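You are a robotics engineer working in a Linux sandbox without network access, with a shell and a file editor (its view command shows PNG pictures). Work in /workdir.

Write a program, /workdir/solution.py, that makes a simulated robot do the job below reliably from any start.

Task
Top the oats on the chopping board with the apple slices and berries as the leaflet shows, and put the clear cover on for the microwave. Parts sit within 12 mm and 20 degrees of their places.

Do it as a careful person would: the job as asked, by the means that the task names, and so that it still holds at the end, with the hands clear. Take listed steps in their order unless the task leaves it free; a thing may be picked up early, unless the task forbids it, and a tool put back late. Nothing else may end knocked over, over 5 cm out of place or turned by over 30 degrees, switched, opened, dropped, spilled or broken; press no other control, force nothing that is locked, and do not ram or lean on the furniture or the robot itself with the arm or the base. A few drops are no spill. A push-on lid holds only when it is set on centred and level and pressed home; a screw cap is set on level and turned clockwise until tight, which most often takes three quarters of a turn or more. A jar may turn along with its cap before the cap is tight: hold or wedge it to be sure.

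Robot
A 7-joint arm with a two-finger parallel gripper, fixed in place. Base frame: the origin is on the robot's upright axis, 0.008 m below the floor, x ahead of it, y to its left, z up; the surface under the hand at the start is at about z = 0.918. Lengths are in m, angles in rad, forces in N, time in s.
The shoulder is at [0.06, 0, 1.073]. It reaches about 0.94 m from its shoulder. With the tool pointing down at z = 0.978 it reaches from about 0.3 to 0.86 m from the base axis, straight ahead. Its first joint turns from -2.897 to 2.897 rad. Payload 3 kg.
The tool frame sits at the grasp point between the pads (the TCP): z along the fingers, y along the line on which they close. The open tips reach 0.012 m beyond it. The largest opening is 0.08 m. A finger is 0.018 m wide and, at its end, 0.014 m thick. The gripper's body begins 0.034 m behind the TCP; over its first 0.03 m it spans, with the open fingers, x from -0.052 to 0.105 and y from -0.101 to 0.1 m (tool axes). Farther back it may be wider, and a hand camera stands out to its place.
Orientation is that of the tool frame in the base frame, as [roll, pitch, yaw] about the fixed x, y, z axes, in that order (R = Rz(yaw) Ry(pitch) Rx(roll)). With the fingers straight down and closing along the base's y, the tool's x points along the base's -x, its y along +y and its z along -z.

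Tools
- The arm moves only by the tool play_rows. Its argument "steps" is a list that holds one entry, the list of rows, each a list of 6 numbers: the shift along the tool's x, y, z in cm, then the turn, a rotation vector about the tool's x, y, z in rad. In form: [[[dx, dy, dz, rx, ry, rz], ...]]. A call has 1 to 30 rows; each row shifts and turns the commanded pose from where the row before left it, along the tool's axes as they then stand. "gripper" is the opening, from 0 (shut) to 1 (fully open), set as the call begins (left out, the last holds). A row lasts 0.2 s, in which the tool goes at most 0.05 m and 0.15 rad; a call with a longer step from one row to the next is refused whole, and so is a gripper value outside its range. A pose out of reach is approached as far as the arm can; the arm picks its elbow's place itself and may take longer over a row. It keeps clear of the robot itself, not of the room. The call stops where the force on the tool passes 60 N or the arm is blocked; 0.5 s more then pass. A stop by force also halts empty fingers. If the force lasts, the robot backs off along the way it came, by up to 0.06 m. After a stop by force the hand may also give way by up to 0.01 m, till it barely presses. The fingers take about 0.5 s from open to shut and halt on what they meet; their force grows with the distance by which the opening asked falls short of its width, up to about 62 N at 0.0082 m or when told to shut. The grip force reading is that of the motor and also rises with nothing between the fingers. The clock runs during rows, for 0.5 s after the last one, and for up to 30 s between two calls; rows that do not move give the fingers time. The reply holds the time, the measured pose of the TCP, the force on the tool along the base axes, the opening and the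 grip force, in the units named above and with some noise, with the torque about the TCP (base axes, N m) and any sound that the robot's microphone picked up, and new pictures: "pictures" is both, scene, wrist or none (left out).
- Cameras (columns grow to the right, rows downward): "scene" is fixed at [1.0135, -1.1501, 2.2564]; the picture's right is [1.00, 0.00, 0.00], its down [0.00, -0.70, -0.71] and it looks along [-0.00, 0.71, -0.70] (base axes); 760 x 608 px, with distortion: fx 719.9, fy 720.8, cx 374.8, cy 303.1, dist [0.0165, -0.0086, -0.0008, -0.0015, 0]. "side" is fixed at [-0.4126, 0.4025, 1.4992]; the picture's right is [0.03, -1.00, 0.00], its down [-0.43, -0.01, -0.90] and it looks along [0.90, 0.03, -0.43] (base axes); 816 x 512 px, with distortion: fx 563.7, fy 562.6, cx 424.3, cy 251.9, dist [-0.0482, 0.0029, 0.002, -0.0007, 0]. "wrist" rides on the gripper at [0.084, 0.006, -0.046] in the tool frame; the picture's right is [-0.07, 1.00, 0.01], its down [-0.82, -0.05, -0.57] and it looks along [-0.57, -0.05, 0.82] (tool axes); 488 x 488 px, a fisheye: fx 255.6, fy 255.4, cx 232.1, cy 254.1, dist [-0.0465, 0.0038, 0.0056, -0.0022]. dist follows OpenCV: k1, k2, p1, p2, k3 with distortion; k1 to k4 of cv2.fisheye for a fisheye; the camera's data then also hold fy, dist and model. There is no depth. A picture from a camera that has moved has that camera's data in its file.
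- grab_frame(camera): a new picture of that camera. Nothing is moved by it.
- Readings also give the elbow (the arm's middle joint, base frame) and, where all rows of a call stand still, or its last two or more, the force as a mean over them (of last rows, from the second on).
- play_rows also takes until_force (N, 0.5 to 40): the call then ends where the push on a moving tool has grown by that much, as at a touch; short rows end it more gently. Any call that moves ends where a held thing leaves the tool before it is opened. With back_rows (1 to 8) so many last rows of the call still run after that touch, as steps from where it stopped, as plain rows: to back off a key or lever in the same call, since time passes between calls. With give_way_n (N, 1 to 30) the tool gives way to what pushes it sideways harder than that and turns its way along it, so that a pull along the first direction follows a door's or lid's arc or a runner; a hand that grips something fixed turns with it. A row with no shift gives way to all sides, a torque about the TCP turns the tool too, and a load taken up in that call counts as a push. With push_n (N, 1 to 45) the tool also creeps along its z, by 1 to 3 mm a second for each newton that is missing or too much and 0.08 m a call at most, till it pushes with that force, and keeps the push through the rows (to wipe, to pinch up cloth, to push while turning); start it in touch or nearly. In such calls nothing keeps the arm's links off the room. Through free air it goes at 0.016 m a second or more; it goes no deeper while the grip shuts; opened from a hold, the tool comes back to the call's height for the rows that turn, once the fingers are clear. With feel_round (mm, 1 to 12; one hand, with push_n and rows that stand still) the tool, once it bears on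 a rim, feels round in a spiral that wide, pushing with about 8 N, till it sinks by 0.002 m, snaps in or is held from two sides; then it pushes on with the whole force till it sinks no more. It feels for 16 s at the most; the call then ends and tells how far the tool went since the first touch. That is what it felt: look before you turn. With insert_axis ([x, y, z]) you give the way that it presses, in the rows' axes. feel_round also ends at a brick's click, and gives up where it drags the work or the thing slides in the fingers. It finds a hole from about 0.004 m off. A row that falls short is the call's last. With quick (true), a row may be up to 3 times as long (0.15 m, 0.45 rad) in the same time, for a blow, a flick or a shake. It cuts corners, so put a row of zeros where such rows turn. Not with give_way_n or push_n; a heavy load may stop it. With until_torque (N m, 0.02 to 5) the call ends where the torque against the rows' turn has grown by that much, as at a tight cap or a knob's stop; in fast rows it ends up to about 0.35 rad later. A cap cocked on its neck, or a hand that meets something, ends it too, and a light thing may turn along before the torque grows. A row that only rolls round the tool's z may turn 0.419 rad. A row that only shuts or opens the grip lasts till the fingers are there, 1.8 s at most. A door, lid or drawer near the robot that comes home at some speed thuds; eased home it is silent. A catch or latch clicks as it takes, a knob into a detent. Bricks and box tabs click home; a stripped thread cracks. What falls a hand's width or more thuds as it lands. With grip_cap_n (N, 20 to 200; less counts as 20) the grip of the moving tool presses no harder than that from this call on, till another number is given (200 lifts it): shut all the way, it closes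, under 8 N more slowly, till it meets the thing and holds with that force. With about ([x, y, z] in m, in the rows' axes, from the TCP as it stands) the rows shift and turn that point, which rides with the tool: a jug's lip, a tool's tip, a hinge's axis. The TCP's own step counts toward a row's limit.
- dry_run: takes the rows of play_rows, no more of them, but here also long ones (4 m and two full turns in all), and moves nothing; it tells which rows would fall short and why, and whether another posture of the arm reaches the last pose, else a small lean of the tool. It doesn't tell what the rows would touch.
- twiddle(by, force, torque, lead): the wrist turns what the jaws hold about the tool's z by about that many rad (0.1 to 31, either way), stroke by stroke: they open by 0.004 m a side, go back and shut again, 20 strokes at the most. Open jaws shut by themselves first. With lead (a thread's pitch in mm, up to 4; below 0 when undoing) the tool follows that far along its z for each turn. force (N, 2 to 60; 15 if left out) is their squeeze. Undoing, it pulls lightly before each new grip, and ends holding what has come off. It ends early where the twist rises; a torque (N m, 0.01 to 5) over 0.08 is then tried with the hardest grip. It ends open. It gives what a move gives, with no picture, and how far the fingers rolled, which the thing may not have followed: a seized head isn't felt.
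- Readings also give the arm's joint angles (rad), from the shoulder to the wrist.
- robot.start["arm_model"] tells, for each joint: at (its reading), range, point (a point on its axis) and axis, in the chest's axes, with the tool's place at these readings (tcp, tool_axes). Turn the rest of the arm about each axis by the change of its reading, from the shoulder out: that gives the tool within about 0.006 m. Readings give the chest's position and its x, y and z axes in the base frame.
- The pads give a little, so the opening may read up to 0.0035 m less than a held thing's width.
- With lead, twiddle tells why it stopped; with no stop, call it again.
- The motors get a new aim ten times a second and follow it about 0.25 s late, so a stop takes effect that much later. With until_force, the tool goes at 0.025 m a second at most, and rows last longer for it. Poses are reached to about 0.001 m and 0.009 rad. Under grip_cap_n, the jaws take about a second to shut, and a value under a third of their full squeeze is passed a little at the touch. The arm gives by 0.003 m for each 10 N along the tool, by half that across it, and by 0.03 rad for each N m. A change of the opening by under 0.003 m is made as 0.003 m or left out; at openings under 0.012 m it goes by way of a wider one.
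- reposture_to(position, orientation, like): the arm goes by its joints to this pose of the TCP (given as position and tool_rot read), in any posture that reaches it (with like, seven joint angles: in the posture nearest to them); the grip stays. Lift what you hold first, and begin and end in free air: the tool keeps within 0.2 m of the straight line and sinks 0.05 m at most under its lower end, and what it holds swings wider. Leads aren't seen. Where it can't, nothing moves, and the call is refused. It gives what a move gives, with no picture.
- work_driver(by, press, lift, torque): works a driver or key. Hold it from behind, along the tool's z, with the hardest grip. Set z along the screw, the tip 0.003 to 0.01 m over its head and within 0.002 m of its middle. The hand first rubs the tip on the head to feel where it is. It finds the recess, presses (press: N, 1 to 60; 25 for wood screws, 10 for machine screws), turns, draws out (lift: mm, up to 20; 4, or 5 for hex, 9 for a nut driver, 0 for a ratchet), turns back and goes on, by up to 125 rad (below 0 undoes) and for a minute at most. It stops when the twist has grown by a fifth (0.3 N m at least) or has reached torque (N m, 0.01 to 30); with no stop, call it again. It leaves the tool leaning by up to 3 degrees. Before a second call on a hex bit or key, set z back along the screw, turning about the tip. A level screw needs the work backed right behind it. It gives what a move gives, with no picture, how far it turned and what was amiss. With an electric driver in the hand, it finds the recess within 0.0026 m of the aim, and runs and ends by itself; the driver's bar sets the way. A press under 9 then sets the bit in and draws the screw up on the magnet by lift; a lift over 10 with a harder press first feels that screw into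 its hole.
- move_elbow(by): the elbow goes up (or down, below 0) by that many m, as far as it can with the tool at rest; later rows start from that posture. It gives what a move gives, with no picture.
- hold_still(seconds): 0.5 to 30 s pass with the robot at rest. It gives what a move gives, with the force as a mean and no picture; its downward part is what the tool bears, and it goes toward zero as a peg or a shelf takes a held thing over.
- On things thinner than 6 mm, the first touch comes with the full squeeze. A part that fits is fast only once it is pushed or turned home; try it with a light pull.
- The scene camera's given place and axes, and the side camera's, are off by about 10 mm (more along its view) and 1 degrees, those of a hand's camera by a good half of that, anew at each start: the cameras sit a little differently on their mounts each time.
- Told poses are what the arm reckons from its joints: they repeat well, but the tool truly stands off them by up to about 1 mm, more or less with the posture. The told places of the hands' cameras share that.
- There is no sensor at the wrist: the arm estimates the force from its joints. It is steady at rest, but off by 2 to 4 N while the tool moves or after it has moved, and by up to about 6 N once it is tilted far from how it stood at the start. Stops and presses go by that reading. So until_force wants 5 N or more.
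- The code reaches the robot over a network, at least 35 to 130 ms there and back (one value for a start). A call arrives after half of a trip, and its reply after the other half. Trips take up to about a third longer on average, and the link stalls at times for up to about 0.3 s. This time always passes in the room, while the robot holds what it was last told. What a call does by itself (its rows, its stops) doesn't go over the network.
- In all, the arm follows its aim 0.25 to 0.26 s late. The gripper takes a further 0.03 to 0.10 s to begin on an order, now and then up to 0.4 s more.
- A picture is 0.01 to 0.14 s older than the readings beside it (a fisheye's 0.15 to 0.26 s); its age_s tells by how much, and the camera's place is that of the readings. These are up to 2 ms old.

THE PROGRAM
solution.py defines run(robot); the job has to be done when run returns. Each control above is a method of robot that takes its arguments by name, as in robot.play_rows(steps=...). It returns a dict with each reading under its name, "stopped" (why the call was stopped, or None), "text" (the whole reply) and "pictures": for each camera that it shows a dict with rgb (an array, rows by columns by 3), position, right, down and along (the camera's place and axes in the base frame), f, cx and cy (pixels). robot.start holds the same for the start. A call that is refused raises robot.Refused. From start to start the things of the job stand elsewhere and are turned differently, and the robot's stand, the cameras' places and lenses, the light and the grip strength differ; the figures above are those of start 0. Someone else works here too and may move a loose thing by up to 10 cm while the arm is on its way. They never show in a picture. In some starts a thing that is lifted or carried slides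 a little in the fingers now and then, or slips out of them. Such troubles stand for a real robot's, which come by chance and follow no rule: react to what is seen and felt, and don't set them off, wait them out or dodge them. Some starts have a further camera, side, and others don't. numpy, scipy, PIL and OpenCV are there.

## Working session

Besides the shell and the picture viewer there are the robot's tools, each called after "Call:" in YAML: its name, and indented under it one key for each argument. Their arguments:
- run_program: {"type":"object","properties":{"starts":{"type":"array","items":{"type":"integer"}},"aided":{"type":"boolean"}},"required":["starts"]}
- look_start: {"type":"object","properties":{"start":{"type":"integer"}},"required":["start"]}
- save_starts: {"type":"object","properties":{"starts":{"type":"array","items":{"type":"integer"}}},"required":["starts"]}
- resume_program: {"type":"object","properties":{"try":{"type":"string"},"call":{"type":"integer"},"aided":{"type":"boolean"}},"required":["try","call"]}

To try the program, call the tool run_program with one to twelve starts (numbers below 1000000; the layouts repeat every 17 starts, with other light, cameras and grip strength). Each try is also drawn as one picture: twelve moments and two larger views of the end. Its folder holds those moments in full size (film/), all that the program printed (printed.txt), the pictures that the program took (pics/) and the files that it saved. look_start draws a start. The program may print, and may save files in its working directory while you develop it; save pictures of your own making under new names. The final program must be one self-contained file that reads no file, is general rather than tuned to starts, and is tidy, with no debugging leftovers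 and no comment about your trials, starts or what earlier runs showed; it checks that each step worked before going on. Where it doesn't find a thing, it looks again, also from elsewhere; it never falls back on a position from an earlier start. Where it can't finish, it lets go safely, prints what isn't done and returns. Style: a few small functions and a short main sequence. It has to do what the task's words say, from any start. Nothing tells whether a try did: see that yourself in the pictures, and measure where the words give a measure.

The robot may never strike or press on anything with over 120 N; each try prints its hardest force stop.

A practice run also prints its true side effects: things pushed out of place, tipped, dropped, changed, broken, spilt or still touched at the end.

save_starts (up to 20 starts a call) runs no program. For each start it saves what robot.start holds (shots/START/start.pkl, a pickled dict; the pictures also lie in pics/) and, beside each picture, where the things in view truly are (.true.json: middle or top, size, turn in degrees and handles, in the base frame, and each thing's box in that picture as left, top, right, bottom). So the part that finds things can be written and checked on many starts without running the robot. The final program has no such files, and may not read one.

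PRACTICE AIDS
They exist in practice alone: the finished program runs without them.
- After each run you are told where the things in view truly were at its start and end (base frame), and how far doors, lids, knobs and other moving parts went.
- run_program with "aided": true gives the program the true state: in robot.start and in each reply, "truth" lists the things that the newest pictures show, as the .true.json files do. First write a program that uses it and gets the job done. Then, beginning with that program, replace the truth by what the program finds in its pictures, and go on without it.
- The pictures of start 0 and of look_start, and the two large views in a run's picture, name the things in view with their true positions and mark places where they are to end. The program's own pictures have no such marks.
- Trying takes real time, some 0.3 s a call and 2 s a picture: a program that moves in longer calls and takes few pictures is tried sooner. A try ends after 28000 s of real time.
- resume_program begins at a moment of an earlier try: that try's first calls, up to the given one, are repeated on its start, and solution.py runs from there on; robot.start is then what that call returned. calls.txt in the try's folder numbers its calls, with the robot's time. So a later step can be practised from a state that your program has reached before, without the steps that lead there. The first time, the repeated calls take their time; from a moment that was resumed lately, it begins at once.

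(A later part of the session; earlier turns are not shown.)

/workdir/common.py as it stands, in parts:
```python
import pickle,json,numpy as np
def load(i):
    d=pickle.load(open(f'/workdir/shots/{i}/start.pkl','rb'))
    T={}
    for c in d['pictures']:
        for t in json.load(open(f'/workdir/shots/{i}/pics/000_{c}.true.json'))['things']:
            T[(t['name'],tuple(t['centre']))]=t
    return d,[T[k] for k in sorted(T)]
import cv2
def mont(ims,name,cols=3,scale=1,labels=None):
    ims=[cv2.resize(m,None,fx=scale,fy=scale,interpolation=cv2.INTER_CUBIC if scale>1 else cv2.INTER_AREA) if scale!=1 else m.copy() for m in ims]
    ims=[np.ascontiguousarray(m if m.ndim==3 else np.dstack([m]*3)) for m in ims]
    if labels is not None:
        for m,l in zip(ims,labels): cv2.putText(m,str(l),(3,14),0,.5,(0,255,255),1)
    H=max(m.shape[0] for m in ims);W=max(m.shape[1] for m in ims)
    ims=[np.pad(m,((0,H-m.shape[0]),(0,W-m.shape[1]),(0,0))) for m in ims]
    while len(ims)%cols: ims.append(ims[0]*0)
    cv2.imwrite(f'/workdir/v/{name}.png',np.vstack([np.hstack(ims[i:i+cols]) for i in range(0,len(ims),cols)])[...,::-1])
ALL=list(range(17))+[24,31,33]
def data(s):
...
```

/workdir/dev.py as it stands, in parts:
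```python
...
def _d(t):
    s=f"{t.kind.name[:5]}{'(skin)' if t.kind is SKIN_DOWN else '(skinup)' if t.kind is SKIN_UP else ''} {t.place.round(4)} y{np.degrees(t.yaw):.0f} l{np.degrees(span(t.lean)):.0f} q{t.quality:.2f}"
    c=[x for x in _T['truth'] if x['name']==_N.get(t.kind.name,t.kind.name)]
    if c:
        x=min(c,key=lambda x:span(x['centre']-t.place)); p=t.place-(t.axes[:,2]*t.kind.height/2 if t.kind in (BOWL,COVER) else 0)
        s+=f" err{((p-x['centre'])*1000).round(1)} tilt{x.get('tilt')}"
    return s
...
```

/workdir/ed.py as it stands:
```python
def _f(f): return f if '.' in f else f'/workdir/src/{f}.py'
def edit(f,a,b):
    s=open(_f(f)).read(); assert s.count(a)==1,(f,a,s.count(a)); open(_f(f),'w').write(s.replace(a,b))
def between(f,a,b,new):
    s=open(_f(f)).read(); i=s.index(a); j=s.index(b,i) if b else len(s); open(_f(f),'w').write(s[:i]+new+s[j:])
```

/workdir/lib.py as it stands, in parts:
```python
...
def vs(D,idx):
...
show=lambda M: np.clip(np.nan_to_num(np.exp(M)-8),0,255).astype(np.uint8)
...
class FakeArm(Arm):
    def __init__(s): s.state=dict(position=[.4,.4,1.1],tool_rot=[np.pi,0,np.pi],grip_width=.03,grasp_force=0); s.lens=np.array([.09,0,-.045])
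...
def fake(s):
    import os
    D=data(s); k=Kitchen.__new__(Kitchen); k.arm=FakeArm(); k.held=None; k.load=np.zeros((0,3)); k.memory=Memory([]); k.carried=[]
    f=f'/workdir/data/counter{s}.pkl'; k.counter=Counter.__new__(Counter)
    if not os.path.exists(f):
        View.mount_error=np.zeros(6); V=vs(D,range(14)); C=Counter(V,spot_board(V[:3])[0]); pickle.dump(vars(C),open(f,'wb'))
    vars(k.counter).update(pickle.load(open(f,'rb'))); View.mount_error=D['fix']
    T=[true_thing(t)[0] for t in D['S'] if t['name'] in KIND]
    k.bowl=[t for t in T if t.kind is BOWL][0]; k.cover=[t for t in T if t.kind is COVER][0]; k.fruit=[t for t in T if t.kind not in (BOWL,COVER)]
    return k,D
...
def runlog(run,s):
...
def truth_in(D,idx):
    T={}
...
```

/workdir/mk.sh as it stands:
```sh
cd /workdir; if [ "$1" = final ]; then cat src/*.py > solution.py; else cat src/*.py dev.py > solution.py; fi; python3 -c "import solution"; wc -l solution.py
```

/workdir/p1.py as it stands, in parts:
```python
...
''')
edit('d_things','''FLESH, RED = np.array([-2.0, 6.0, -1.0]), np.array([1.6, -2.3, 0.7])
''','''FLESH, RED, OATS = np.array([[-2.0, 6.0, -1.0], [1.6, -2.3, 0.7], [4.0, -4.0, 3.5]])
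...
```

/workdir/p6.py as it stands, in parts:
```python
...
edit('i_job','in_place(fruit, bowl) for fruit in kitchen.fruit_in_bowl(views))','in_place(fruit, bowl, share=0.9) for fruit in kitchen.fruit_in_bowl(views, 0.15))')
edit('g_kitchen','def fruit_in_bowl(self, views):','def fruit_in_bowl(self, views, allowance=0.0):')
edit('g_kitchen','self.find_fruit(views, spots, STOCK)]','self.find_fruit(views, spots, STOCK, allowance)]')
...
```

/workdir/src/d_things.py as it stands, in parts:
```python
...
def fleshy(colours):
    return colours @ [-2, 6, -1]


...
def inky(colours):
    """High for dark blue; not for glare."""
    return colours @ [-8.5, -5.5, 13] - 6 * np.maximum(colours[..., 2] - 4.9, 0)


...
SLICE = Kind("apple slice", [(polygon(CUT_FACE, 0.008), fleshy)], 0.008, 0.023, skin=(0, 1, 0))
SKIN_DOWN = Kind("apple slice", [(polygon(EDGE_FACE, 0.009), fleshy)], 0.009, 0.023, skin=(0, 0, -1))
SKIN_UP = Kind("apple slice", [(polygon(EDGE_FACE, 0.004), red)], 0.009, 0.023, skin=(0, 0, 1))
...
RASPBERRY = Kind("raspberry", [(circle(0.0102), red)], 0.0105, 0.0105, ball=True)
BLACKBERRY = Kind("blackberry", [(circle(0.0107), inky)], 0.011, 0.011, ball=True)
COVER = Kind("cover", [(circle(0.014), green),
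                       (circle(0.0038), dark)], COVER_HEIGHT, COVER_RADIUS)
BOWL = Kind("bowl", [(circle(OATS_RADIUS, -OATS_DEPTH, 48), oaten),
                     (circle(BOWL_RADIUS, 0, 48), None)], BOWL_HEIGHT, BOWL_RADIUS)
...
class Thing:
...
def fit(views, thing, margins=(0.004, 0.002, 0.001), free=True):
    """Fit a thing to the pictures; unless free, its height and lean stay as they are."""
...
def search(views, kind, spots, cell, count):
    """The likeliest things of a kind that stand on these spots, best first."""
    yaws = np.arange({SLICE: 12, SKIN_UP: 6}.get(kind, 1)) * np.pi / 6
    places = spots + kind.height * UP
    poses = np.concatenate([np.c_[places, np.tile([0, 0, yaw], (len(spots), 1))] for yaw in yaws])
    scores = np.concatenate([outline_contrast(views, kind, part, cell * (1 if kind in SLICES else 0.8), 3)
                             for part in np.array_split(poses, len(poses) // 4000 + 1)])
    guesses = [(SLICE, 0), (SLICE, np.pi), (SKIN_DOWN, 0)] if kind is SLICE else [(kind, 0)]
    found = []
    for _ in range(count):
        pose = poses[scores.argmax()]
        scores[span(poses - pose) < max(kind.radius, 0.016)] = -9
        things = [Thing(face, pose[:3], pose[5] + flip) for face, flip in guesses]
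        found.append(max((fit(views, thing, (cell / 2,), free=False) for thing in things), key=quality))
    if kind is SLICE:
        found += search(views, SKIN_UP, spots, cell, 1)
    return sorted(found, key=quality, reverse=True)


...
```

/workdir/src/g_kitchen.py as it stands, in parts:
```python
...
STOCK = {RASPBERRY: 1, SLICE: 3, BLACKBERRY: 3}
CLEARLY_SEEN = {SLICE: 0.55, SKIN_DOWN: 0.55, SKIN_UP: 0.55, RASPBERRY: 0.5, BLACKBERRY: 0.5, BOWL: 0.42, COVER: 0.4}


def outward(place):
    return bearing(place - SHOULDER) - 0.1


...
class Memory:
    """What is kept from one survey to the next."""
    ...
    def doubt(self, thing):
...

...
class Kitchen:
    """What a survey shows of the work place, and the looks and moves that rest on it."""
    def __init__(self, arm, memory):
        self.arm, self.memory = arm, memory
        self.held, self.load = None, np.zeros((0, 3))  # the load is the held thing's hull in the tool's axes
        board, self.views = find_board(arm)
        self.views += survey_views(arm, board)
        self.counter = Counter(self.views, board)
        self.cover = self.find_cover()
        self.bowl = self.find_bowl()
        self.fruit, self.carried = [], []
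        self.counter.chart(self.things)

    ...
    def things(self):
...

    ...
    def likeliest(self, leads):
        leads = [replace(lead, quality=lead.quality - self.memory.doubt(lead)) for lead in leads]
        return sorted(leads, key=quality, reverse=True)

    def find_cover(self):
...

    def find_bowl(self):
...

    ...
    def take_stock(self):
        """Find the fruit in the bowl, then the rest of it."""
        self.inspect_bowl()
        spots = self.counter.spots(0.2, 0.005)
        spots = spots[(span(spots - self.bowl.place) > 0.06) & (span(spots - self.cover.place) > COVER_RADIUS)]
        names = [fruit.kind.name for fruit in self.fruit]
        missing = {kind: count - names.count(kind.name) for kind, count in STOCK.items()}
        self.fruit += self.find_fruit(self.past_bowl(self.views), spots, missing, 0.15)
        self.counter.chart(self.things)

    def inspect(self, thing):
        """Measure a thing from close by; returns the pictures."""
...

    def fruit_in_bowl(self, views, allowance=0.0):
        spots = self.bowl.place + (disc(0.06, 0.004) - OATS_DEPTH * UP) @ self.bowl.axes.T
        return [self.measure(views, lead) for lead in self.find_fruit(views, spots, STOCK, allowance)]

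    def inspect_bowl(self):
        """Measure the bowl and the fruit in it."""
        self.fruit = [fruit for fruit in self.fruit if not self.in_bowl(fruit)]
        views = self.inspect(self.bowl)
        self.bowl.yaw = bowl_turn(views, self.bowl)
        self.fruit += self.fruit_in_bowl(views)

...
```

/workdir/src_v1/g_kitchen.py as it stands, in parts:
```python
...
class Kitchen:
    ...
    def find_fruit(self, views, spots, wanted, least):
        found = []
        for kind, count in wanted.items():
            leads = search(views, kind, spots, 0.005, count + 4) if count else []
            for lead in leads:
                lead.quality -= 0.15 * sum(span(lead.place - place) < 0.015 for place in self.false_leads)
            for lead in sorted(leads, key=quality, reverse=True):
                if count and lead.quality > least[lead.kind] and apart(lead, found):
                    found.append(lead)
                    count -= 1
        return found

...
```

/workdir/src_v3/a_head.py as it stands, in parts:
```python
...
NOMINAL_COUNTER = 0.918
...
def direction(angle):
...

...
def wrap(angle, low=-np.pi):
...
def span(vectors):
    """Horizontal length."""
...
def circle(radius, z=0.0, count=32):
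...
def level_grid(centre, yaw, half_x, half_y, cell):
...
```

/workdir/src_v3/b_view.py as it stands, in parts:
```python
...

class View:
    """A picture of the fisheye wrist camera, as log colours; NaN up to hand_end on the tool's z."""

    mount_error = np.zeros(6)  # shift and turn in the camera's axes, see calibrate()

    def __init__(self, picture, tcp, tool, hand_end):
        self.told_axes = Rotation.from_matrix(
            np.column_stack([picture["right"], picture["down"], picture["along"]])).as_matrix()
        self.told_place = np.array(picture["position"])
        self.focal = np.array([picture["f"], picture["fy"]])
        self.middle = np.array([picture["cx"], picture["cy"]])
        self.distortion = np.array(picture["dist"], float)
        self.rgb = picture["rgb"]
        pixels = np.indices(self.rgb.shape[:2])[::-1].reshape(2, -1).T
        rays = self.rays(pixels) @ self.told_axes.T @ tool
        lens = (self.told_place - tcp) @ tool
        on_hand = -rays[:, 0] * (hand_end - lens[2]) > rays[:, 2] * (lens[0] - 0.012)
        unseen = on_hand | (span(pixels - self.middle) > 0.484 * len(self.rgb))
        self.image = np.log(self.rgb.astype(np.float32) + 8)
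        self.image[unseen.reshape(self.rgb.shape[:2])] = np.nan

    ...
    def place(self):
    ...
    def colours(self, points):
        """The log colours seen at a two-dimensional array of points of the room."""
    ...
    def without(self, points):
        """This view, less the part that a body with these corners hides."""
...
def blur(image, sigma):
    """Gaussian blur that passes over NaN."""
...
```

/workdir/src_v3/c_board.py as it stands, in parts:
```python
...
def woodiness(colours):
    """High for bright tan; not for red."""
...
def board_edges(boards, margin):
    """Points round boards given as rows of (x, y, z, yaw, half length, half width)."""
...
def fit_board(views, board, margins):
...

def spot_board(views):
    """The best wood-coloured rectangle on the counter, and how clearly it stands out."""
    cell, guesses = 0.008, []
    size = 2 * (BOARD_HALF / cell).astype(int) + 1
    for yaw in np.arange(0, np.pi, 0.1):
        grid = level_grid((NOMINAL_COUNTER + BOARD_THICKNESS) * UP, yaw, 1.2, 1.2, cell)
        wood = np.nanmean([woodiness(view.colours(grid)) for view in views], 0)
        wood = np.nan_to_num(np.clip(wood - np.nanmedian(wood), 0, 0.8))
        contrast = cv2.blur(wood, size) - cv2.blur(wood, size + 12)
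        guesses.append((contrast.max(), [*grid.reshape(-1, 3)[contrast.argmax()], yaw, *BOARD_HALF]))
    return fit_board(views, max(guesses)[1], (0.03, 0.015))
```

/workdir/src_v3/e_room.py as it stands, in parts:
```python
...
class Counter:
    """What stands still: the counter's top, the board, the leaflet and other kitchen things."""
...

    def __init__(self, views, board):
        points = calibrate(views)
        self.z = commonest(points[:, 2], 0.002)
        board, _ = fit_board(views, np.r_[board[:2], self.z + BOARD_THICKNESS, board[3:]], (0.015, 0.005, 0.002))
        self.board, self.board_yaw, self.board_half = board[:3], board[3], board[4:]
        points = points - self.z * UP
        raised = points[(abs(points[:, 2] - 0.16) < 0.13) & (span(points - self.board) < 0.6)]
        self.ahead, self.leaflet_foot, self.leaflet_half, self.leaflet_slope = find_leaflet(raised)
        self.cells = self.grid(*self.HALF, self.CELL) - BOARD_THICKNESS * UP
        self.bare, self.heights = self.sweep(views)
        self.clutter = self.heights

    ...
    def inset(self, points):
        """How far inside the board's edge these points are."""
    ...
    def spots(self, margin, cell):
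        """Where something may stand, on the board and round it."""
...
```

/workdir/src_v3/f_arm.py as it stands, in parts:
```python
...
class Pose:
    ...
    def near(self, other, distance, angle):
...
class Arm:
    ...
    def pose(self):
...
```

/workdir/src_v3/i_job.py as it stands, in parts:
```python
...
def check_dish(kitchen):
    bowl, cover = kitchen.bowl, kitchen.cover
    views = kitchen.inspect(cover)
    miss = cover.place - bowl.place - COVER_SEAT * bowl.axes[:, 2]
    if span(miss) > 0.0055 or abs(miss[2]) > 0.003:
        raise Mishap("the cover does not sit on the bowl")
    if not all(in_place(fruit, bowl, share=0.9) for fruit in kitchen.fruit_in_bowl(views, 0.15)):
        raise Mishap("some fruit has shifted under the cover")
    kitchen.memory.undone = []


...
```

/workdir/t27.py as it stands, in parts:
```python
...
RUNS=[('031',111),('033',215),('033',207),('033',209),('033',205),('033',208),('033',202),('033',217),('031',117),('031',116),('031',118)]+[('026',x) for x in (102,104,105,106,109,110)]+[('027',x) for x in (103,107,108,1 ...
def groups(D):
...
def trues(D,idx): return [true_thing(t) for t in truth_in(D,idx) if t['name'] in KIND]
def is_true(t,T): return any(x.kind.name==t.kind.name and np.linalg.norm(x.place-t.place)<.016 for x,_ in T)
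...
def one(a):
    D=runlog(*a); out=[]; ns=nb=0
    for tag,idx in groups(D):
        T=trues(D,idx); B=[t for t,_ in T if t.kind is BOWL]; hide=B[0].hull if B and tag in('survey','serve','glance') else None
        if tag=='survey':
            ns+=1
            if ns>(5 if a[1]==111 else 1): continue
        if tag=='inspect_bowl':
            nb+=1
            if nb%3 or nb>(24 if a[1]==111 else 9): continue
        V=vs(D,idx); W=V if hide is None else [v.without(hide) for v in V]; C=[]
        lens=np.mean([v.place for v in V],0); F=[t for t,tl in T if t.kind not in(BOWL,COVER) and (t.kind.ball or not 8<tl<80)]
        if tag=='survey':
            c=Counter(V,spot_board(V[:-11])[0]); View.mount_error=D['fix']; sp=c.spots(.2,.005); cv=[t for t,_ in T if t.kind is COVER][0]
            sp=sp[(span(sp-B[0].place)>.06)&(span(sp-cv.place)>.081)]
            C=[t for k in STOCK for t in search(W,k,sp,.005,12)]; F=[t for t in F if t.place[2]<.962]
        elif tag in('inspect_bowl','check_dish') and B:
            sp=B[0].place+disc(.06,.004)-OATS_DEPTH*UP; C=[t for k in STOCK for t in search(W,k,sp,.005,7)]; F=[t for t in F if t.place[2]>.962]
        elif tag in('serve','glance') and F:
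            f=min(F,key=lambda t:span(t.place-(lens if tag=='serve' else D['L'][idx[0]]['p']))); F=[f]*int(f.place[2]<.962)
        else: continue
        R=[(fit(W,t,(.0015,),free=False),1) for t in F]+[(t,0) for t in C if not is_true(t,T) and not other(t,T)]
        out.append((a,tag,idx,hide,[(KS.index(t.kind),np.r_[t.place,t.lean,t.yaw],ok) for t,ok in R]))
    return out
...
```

View /workdir/v/rel.png

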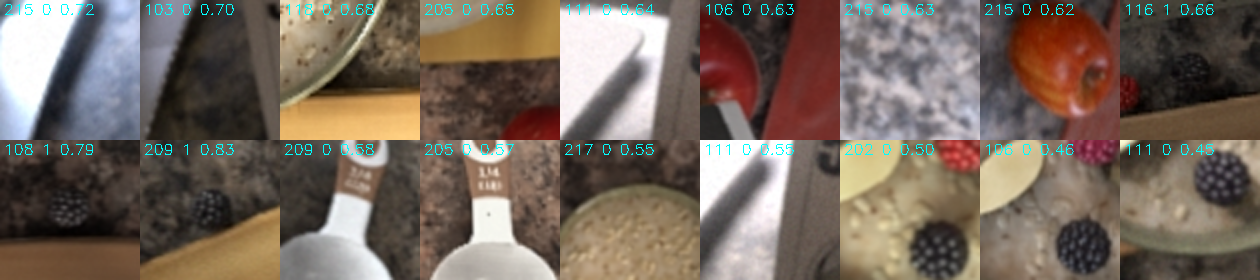

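```bash
cd /workdir && export OMP_NUM_THREADS=1 OPENBLAS_NUM_THREADS=1; cat > p.py <<'E'
from ed import *
edit('b_view','''        self.image = np.log(self.rgb.astype(np.float32) + 8)
''','''        self.image = LOG_LIGHT[self.rgb]
''')
edit('b_view','''class View:''','''# The log of the light behind each pixel value; the camera squeezes its highlights.
LOG_LIGHT = np.log([8 + value + max(value - 180, 0) ** 2 / 60 for value in range(256)], dtype=np.float32)


class View:''')
edit('d_things','[-2, 6, -1]','[-2, 5.5, -0.5]')
edit('d_things','- 6 * np.maximum(colours[..., 2] - 4.9, 0)','- 5 * np.maximum(colours[..., 2] - 4.7, 0)')
between('d_things','        things = [Thing(face,','    if kind is SLICE:\n        found +=','''        things = [fit(views, Thing(face, pose[:3], pose[5] + flip), (cell / 2,), free=False)
                  for face, flip in guesses]
        if kind is SLICE and 0.3 < max(map(quality, things)) < 0.8:
            leaning = [fit(views, thing) for thing in things[:2]]
            things += [replace(thing, quality=thing.quality - 0.1) for thing in leaning]
        found.append(max(things, key=quality))
''')
between('g_kitchen','CLEARLY_SEEN =','''

def outward''','''CLEARLY_SEEN = {SLICE: 0.68, SKIN_DOWN: 0.76, SKIN_UP: 0.6, RASPBERRY: 0.62, BLACKBERRY: 0.7,
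                BOWL: 0.42, COVER: 0.65}
''')
edit('g_kitchen','''        leads = [replace(lead, quality=lead.quality - self.memory.doubt(lead)) for lead in leads]
''','''        for lead in leads:
            lead.quality += 0.5 * min(self.counter.inset(lead.place), 0) - self.memory.doubt(lead)
''')
edit('g_kitchen','spots, missing, 0.15)','spots, missing, 0.3)')
edit('g_kitchen','def fruit_in_bowl(self, views, allowance=0.0):','def fruit_in_bowl(self, views):')
edit('g_kitchen','spots, STOCK, allowance)]','spots, STOCK, 0.1)]')
edit('i_job','fruit_in_bowl(views, 0.15)','fruit_in_bowl(views)')
E
python3 p.py; cat > t30.py <<'E'
"""replay logged pictures through the real perception; prints only what is off"""
from t27 import *
def one(a):
    D=runlog(*a); out=[]; ns=nb=0; k=None; Q={}
    def note(n,v): Q.setdefault(n,[]).append(v)
    def cmp(tag,F,T):
        for t in T:
            c=[f for f in F if f.kind.name==t.kind.name and np.linalg.norm(f.place-t.place)<.012]
            if not c:
                if tag!='che': out.append(f'{tag}{idx[0]} missed {t.kind.name[:5]}')
            elif tag!='che':
                note(tag,c[0].quality); note('err',-np.linalg.norm(c[0].place-t.place)*1000*(tag!='sur'))
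                if c[0].kind is not t.kind or t.kind is SLICE and abs(wrap(c[0].yaw-t.yaw))>.15: out.append(f'{tag}{idx[0]} wrong face/yaw')
        out.extend(f'{tag}{idx[0]} false {f.kind.name[:5]} {f.quality:.2f}' for f in F if not is_true(f,[(t,0) for t in T]))
    for tag,idx in groups(D):
        T=[t for t,_ in trues(D,idx)]; B=[t for t in T if t.kind is BOWL]; F=[t for t in T if t.kind not in(BOWL,COVER)]; IN=[t for t in F if .962<t.place[2]<1.01]; OUT=[t for t in F if t.place[2]<.962]
        ns+=tag=='survey'; nb+=tag=='inspect_bowl'
        if tag=='glance' or tag=='survey' and ns>(4 if a[1] in(111,117,202) else 1) or tag=='inspect_bowl' and (nb%3 and a[1]!=111 or nb>24): continue
        V=vs(D,idx)
        try:
            if tag=='survey':
                b,c=spot_board(V[:3]); note('board',c); k=Kitchen.__new__(Kitchen); k.memory=Memory([]); k.held=None; k.views=V; k.counter=Counter(V,b); k.cover=k.find_cover(); k.bowl=k.find_bowl(); k.fruit=list(IN); k.inspect_bowl=lambda:0; k.take_stock(); del k.inspect_bowl
                tb=[t for t in truth_in(D,idx) if 'board' in t['name']][0]; note('bderr',-span(k.counter.board-tb['centre'])*1000)
                cmp('sur',[t for t in k.things if t not in IN],[t for t in T if t not in IN])
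            elif tag=='inspect_bowl' and B:
                k.look_round=lambda t:V; k.bowl=Thing(BOWL,B[0].place+[.003,0,0],B[0].yaw+1); k.fruit=[]; k.inspect_bowl(); cmp('ins',k.fruit+[k.bowl],IN+B)
                if abs(wrap(k.bowl.yaw-B[0].yaw))>.05: out.append(f'yaw{idx[0]}'+'?!'[abs(wrap(k.bowl.yaw-B[0].yaw-1))>.01 and 1 or 0])
                if span(k.bowl.lean): out.append(f'lean{idx[0]}')
            elif tag=='check_dish': k.bowl=B[0]; cmp('che',k.fruit_in_bowl(V),IN)
            elif tag=='serve':
                lens=np.mean([v.place for v in V],0); f=min(OUT or F,key=lambda t:span(t.place-lens)); far=span(f.place-lens)>.12
                if far and not(a[1] in(117,202) and lens[0]>.7): continue
                g=Thing(SLICE,np.array([.848,.359,.92])) if far else replace(f); k.look_round=lambda t:V; k.bowl=(B or [k.bowl])[0]; k.fruit=[g]
                m=k.measure; k.measure=lambda *x:(lambda r:(far and out.append(f'cup {r.quality:.2f}{r.kind is SLICE}'),r)[1])(m(*x))
                try: k.inspect(g); cmp('ser',[g],[f])
                finally: del k.measure
        except Mishap as e: out.append(f'{tag[:3]}{idx[0]} rejected')
    return f'{a[1]} '+' '.join(f'{n} {abs(min(v)):.2f}' for n,v in Q.items())+' | '+', '.join(out)
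with Pool(2) as p:
    for r in p.imap(one,[a for a in RUNS if not sys.argv[1:] or str(a[1]) in sys.argv]): print(r,flush=True)
E
time python3 t30.py
```

```text
111 board 0.38 bderr 130.60 sur 0.00 err 5.56 ins 0.56 ser 0.84 | sur0 missed bowl, sur0 missed black, sur0 missed black, sur0 missed raspb, sur0 missed cover, sur0 false bowl 0.00, sur0 false cover 0.39, sur0 false black 0.49, sur0 false black 0.49, yaw301?, lean301
215 board 0.78 bderr 0.83 sur 0.00 err 1.67 ser 0.90 ins 0.71 | 
207 board 0.63 bderr 1.52 sur 0.00 err 1.43 ser 0.91 ins 0.77 | 
209 board 0.81 bderr 1.19 sur 0.00 err 2.35 ser 0.88 ins 0.71 | 
205 board 0.92 bderr 1.22 sur 0.00 err 2.39 ser 0.90 ins 0.84 | 
208 board 0.65 bderr 0.79 sur 0.00 err 1.18 ser 0.80 ins 0.82 | 
202 board 0.43 bderr 106.69 sur 0.00 err 2.34 ser 0.93 ins 0.79 | sur0 missed bowl, sur0 missed black, sur0 missed cover, sur0 false bowl 0.00, sur0 false cover 0.42, sur0 false black 0.48, sur21 missed bowl, sur21 missed apple, sur21 missed raspb, sur21 missed cover, sur21 false bowl 0.00, sur21 false cover 0.33, sur21 false apple 0.68, cup 0.61False, ser60 rejected, sur70 missed apple, sur70 false apple 0.60, sur90 missed bowl, sur90 missed apple, sur90 missed black, sur90 missed cover, sur90 false bowl 0.00, sur90 false cover 0.42, sur90 false apple 0.69, sur90 false black 0.47
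217 board 0.69 bderr 0.98 sur 0.79 err 2.73 ser 0.90 ins 0.73 | sur0 missed bowl
117 board 0.68 bderr 1.04 sur 0.00 err 1.82 ser 0.93 ins 0.72 | sur0 missed apple, sur0 false apple 0.48, cup 0.63False, ser35 rejected
116 board 0.68 bderr 1.12 sur 0.00 err 5.80 ser 0.79 ins 0.71 | 
118 board 0.87 bderr 0.58 sur 0.00 err 4.03 ser 0.88 ins 0.65 | yaw80?, lean80
102 board 0.82 bderr 1.37 sur 0.00 err 2.05 ser 0.81 ins 0.81 | 
104 board 0.86 bderr 2.46 sur 0.00 err 1.88 ser 0.85 ins 0.80 | 
105 board 0.73 bderr 1.49 sur 0.00 err 1.66 ser 0.83 ins 0.79 | 
106 board 0.75 bderr 0.95 sur 0.00 err 1.43 ser 0.89 ins 0.75 | 
109 board 0.82 bderr 0.91 sur 0.00 err 1.13 ser 0.90 ins 0.78 | 
110 board 0.76 bderr 0.59 sur 0.00 err 2.77 ser 0.81 ins 0.75 | 
103 board 0.86 bderr 0.97 sur 0.00 err 3.35 ser 0.87 ins 0.74 | yaw39?, lean39
107 board 0.78 bderr 1.63 sur 0.00 err 1.41 ser 0.92 ins 0.75 | 
108 board 0.82 bderr 0.16 sur 0.00 err 1.52 ser 0.79 ins 0.76 | 
112 board 0.72 bderr 0.61 sur 0.00 err 1.67 ser 0.90 ins 0.73 | 
113 board 0.71 bderr 0.83 sur 0.00 err 1.64 ser 0.90 ins 0.76 | 
114 board 0.72 bderr 0.59 sur 0.00 err 1.18 ser 0.92 ins 0.74 | 
115 board 0.76 bderr 1.25 sur 0.75 err 1.53 ser 0.86 ins 0.74 | sur0 missed bowl
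real	7m36.697s
user	14m56.201s
sys	0m4.209s
```

```bash
cd /workdir && export OMP_NUM_THREADS=1 OPENBLAS_NUM_THREADS=1; cat > t31.py <<'E'
from t27 import *
import os
ims=[]
for a in (('031',111),('033',202),('033',208)):
    D=runlog(*a); View.mount_error=np.zeros(6); V=vs(D,range(3)); g=level_grid(np.array([.5,.45,.932]),0,.6,.6,.004)
    C=np.array([v.colours(g) for v in V]); w=np.nanmean(woodiness(C),0); G=C[...,1]
    r=np.nanmean([np.where(np.isfinite(x),blur(abs(x-blur(x,2)),2),np.nan) for x in G],0)
    im=np.ascontiguousarray(show(np.nanmean(C,0))); b,c=spot_board(V); print(c)
    for p in board_edges(b[None],0)[0]: cv2.circle(im,tuple(((p-g[0,0])[:2]/.004).astype(int).tolist()),1,(0,255,255))
    ims+=[im[::-1],np.clip(np.nan_to_num(w-np.nanmedian(w))*100+100,0,255).astype(np.uint8)[::-1],np.clip(np.nan_to_num(r)*2000,0,255).astype(np.uint8)[::-1]]
os.remove('v/rel.png'); mont(ims,'rel',3,1)
E
python3 t31.py
```

```text
0.3850569824877332
0.4212713887489123
0.6393732009051362
```

View /workdir/v/rel.png

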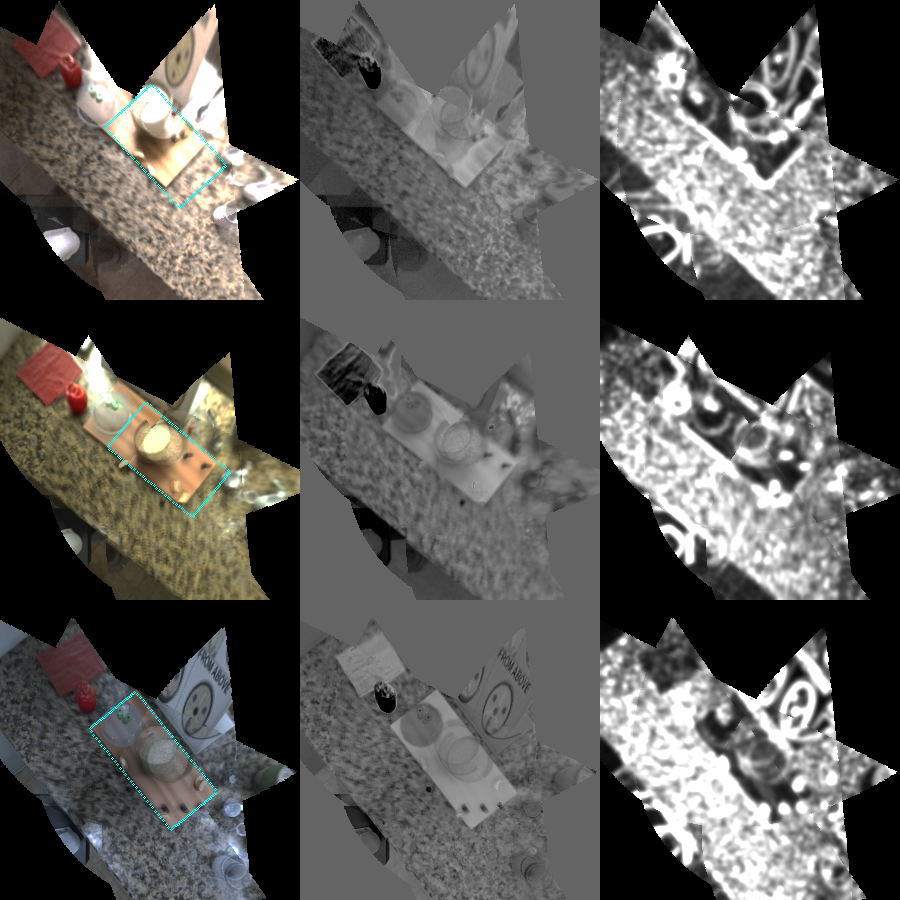

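```bash
cd /workdir && export OMP_NUM_THREADS=1 OPENBLAS_NUM_THREADS=1; cat > p.py <<'E'
from ed import *
edit('c_board','def spot_board(views):','def spot_board(views, counter_z=NOMINAL_COUNTER):')
edit('c_board','level_grid((NOMINAL_COUNTER + BOARD','level_grid((counter_z + BOARD')
edit('c_board','''    return fit_board(views, max(guesses)[1], (0.03, 0.015))
''','''    guess = max(guesses)[1]
    starts = guess + np.linspace(-0.12, 0.12, 7)[:, None] * np.r_[direction(guess[3]), 0, 0, 0]
    return max((fit_board(views, start, (0.025, 0.01)) for start in starts), key=lambda found: found[1])
''')
edit('e_room','def __init__(self, views, board):','def __init__(self, views):')
between('e_room','        board, _ = fit_board','        self.board, self.board_yaw','''        board, _ = fit_board(views, spot_board(views, self.z)[0], (0.005, 0.002))
''')
edit('g_kitchen','Counter(self.views, board)','Counter(self.views)')
edit('lib.py','Counter(V,spot_board(V[:3])[0])','Counter(V)'); edit('t27.py','Counter(V,spot_board(V[:-11])[0])','Counter(V)'); edit('t30.py','Counter(V,b)','Counter(V)')
edit('t30.py',"note(tag,c[0].quality)","note(tag,c[0].quality or 1)")
E
python3 p.py; cat > t32.py <<'E'
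from t27 import *
def one(a):
    D=runlog(*a); out=[]
    for tag,idx in [g for g in groups(D) if g[0]=='survey'][:4 if a[1] in(111,202) else 1]:
        V=vs(D,idx); tb=[t for t in truth_in(D,idx) if 'board' in t['name']][0]; View.mount_error=np.zeros(6); b,c=spot_board(V[:3]); View.mount_error=D['fix']; t0=time.time(); b2,c2=spot_board(V,tb['centre'][2]-.007)
        out.append(f"{c:.2f}/{span(b[:3]-tb['centre'])*1000:.0f}>{c2:.2f}/{span(b2[:3]-tb['centre'])*1000:.0f}")
    return f'{a[1]} '+' '.join(out)
with Pool(2) as p: print(' | '.join(p.map(one,RUNS,1)))
E
time python3 t32.py
```

```text
111 0.46/4>0.68/2 0.54/7>0.72/1 0.52/3>0.70/1 0.53/3>0.71/0 | 215 0.76/11>0.81/3 | 207 0.53/12>0.66/3 | 209 0.81/4>0.82/3 | 205 0.88/10>0.89/3 | 208 0.65/11>0.69/3 | 202 0.56/8>0.62/2 0.57/10>0.62/2 0.56/10>0.60/2 0.56/9>0.59/2 | 217 0.69/13>0.74/1 | 117 0.61/15>0.73/2 | 116 0.65/7>0.72/6 | 118 0.84/11>0.86/3 | 102 0.62/17>0.86/3 | 104 0.84/12>0.85/4 | 105 0.68/16>0.73/1 | 106 0.72/6>0.74/3 | 109 0.84/6>0.84/1 | 110 0.71/6>0.76/6 | 103 0.80/12>0.83/2 | 107 0.77/9>0.80/4 | 108 0.79/3>0.82/3 | 112 0.72/7>0.76/2 | 113 0.71/5>0.75/4 | 114 0.73/16>0.78/1 | 115 0.74/5>0.75/2
real	2m52.043s
user	5m28.345s
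sys	0m4.973s
```

```bash
cd /workdir && export OMP_NUM_THREADS=1 OPENBLAS_NUM_THREADS=1; cat > t33.py <<'E'
from t27 import *
def one(a):
    D=runlog(*a); out=[]
    for tag,idx in [g for g in groups(D) if g[0]=='survey'][:5]:
        V=vs(D,idx); T=trues(D,idx); L=[t for t,tl in T if t.kind is SLICE and 8<tl<60]
        if not L: continue
        c=Counter(V); sp=c.spots(.2,.005); B=[t for t,_ in T if t.kind is BOWL][0]; W=[v.without(B.hull) for v in V]; sp=sp[span(sp-B.place)>.06]
        R=search(W,SLICE,sp,.005,7); near=search(W,SLICE,sp[span(sp-L[0].place)<.03],.005,1)[0]
        out.append(f"{a[1]} inset{c.inset(L[0].place):.3f} nearest spot{span(sp-L[0].place).min():.3f} local{near.quality:.2f} "+' '.join(f"{t.quality:.2f}"+'*'*int(span(t.place-L[0].place)<.02) for t in R))
    return '\n'.join(out)
with Pool(2) as p: print('\n'.join(p.map(one,[('031',117),('033',202),('026',110)],1)))
E
time python3 t33.py
```

```text
117 inset-0.009 nearest spot0.002 local0.81 0.92 0.91 0.81* 0.53 0.49 0.44 0.39 0.38
117 inset-0.009 nearest spot0.002 local0.83 0.83* 0.55 0.49 0.45 0.45 0.44 0.40 0.36
117 inset-0.009 nearest spot0.002 local0.83 0.83* 0.53 0.46 0.46 0.45 0.39 0.38 0.37
117 inset-0.009 nearest spot0.003 local0.83 0.83* 0.48 0.48 0.46 0.43 0.43 0.40 0.34
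117 inset-0.009 nearest spot0.003 local0.83 0.83* 0.51 0.48 0.45 0.43 0.38 0.36 0.35
202 inset-0.009 nearest spot0.003 local0.79 0.96 0.94 0.79* 0.55 0.43 0.41 0.38 0.32
202 inset-0.009 nearest spot0.002 local0.79 0.95 0.93 0.79* 0.59 0.55 0.52 0.44 0.34
202 inset-0.010 nearest spot0.002 local0.82 0.82* 0.60 0.56 0.55 0.52 0.47 0.39 0.36
202 inset-0.010 nearest spot0.002 local0.84 0.84* 0.65 0.55 0.54 0.43 0.42 0.39 0.37
110 inset-0.014 nearest spot0.002 local0.86 0.97 0.95 0.86* 0.56 0.51 0.47 0.43 0.17
real	2m32.840s
user	4m47.967s
sys	0m1.612s
```

```bash
cd /workdir && sh mk.sh
```

```text
1461 solution.py
```

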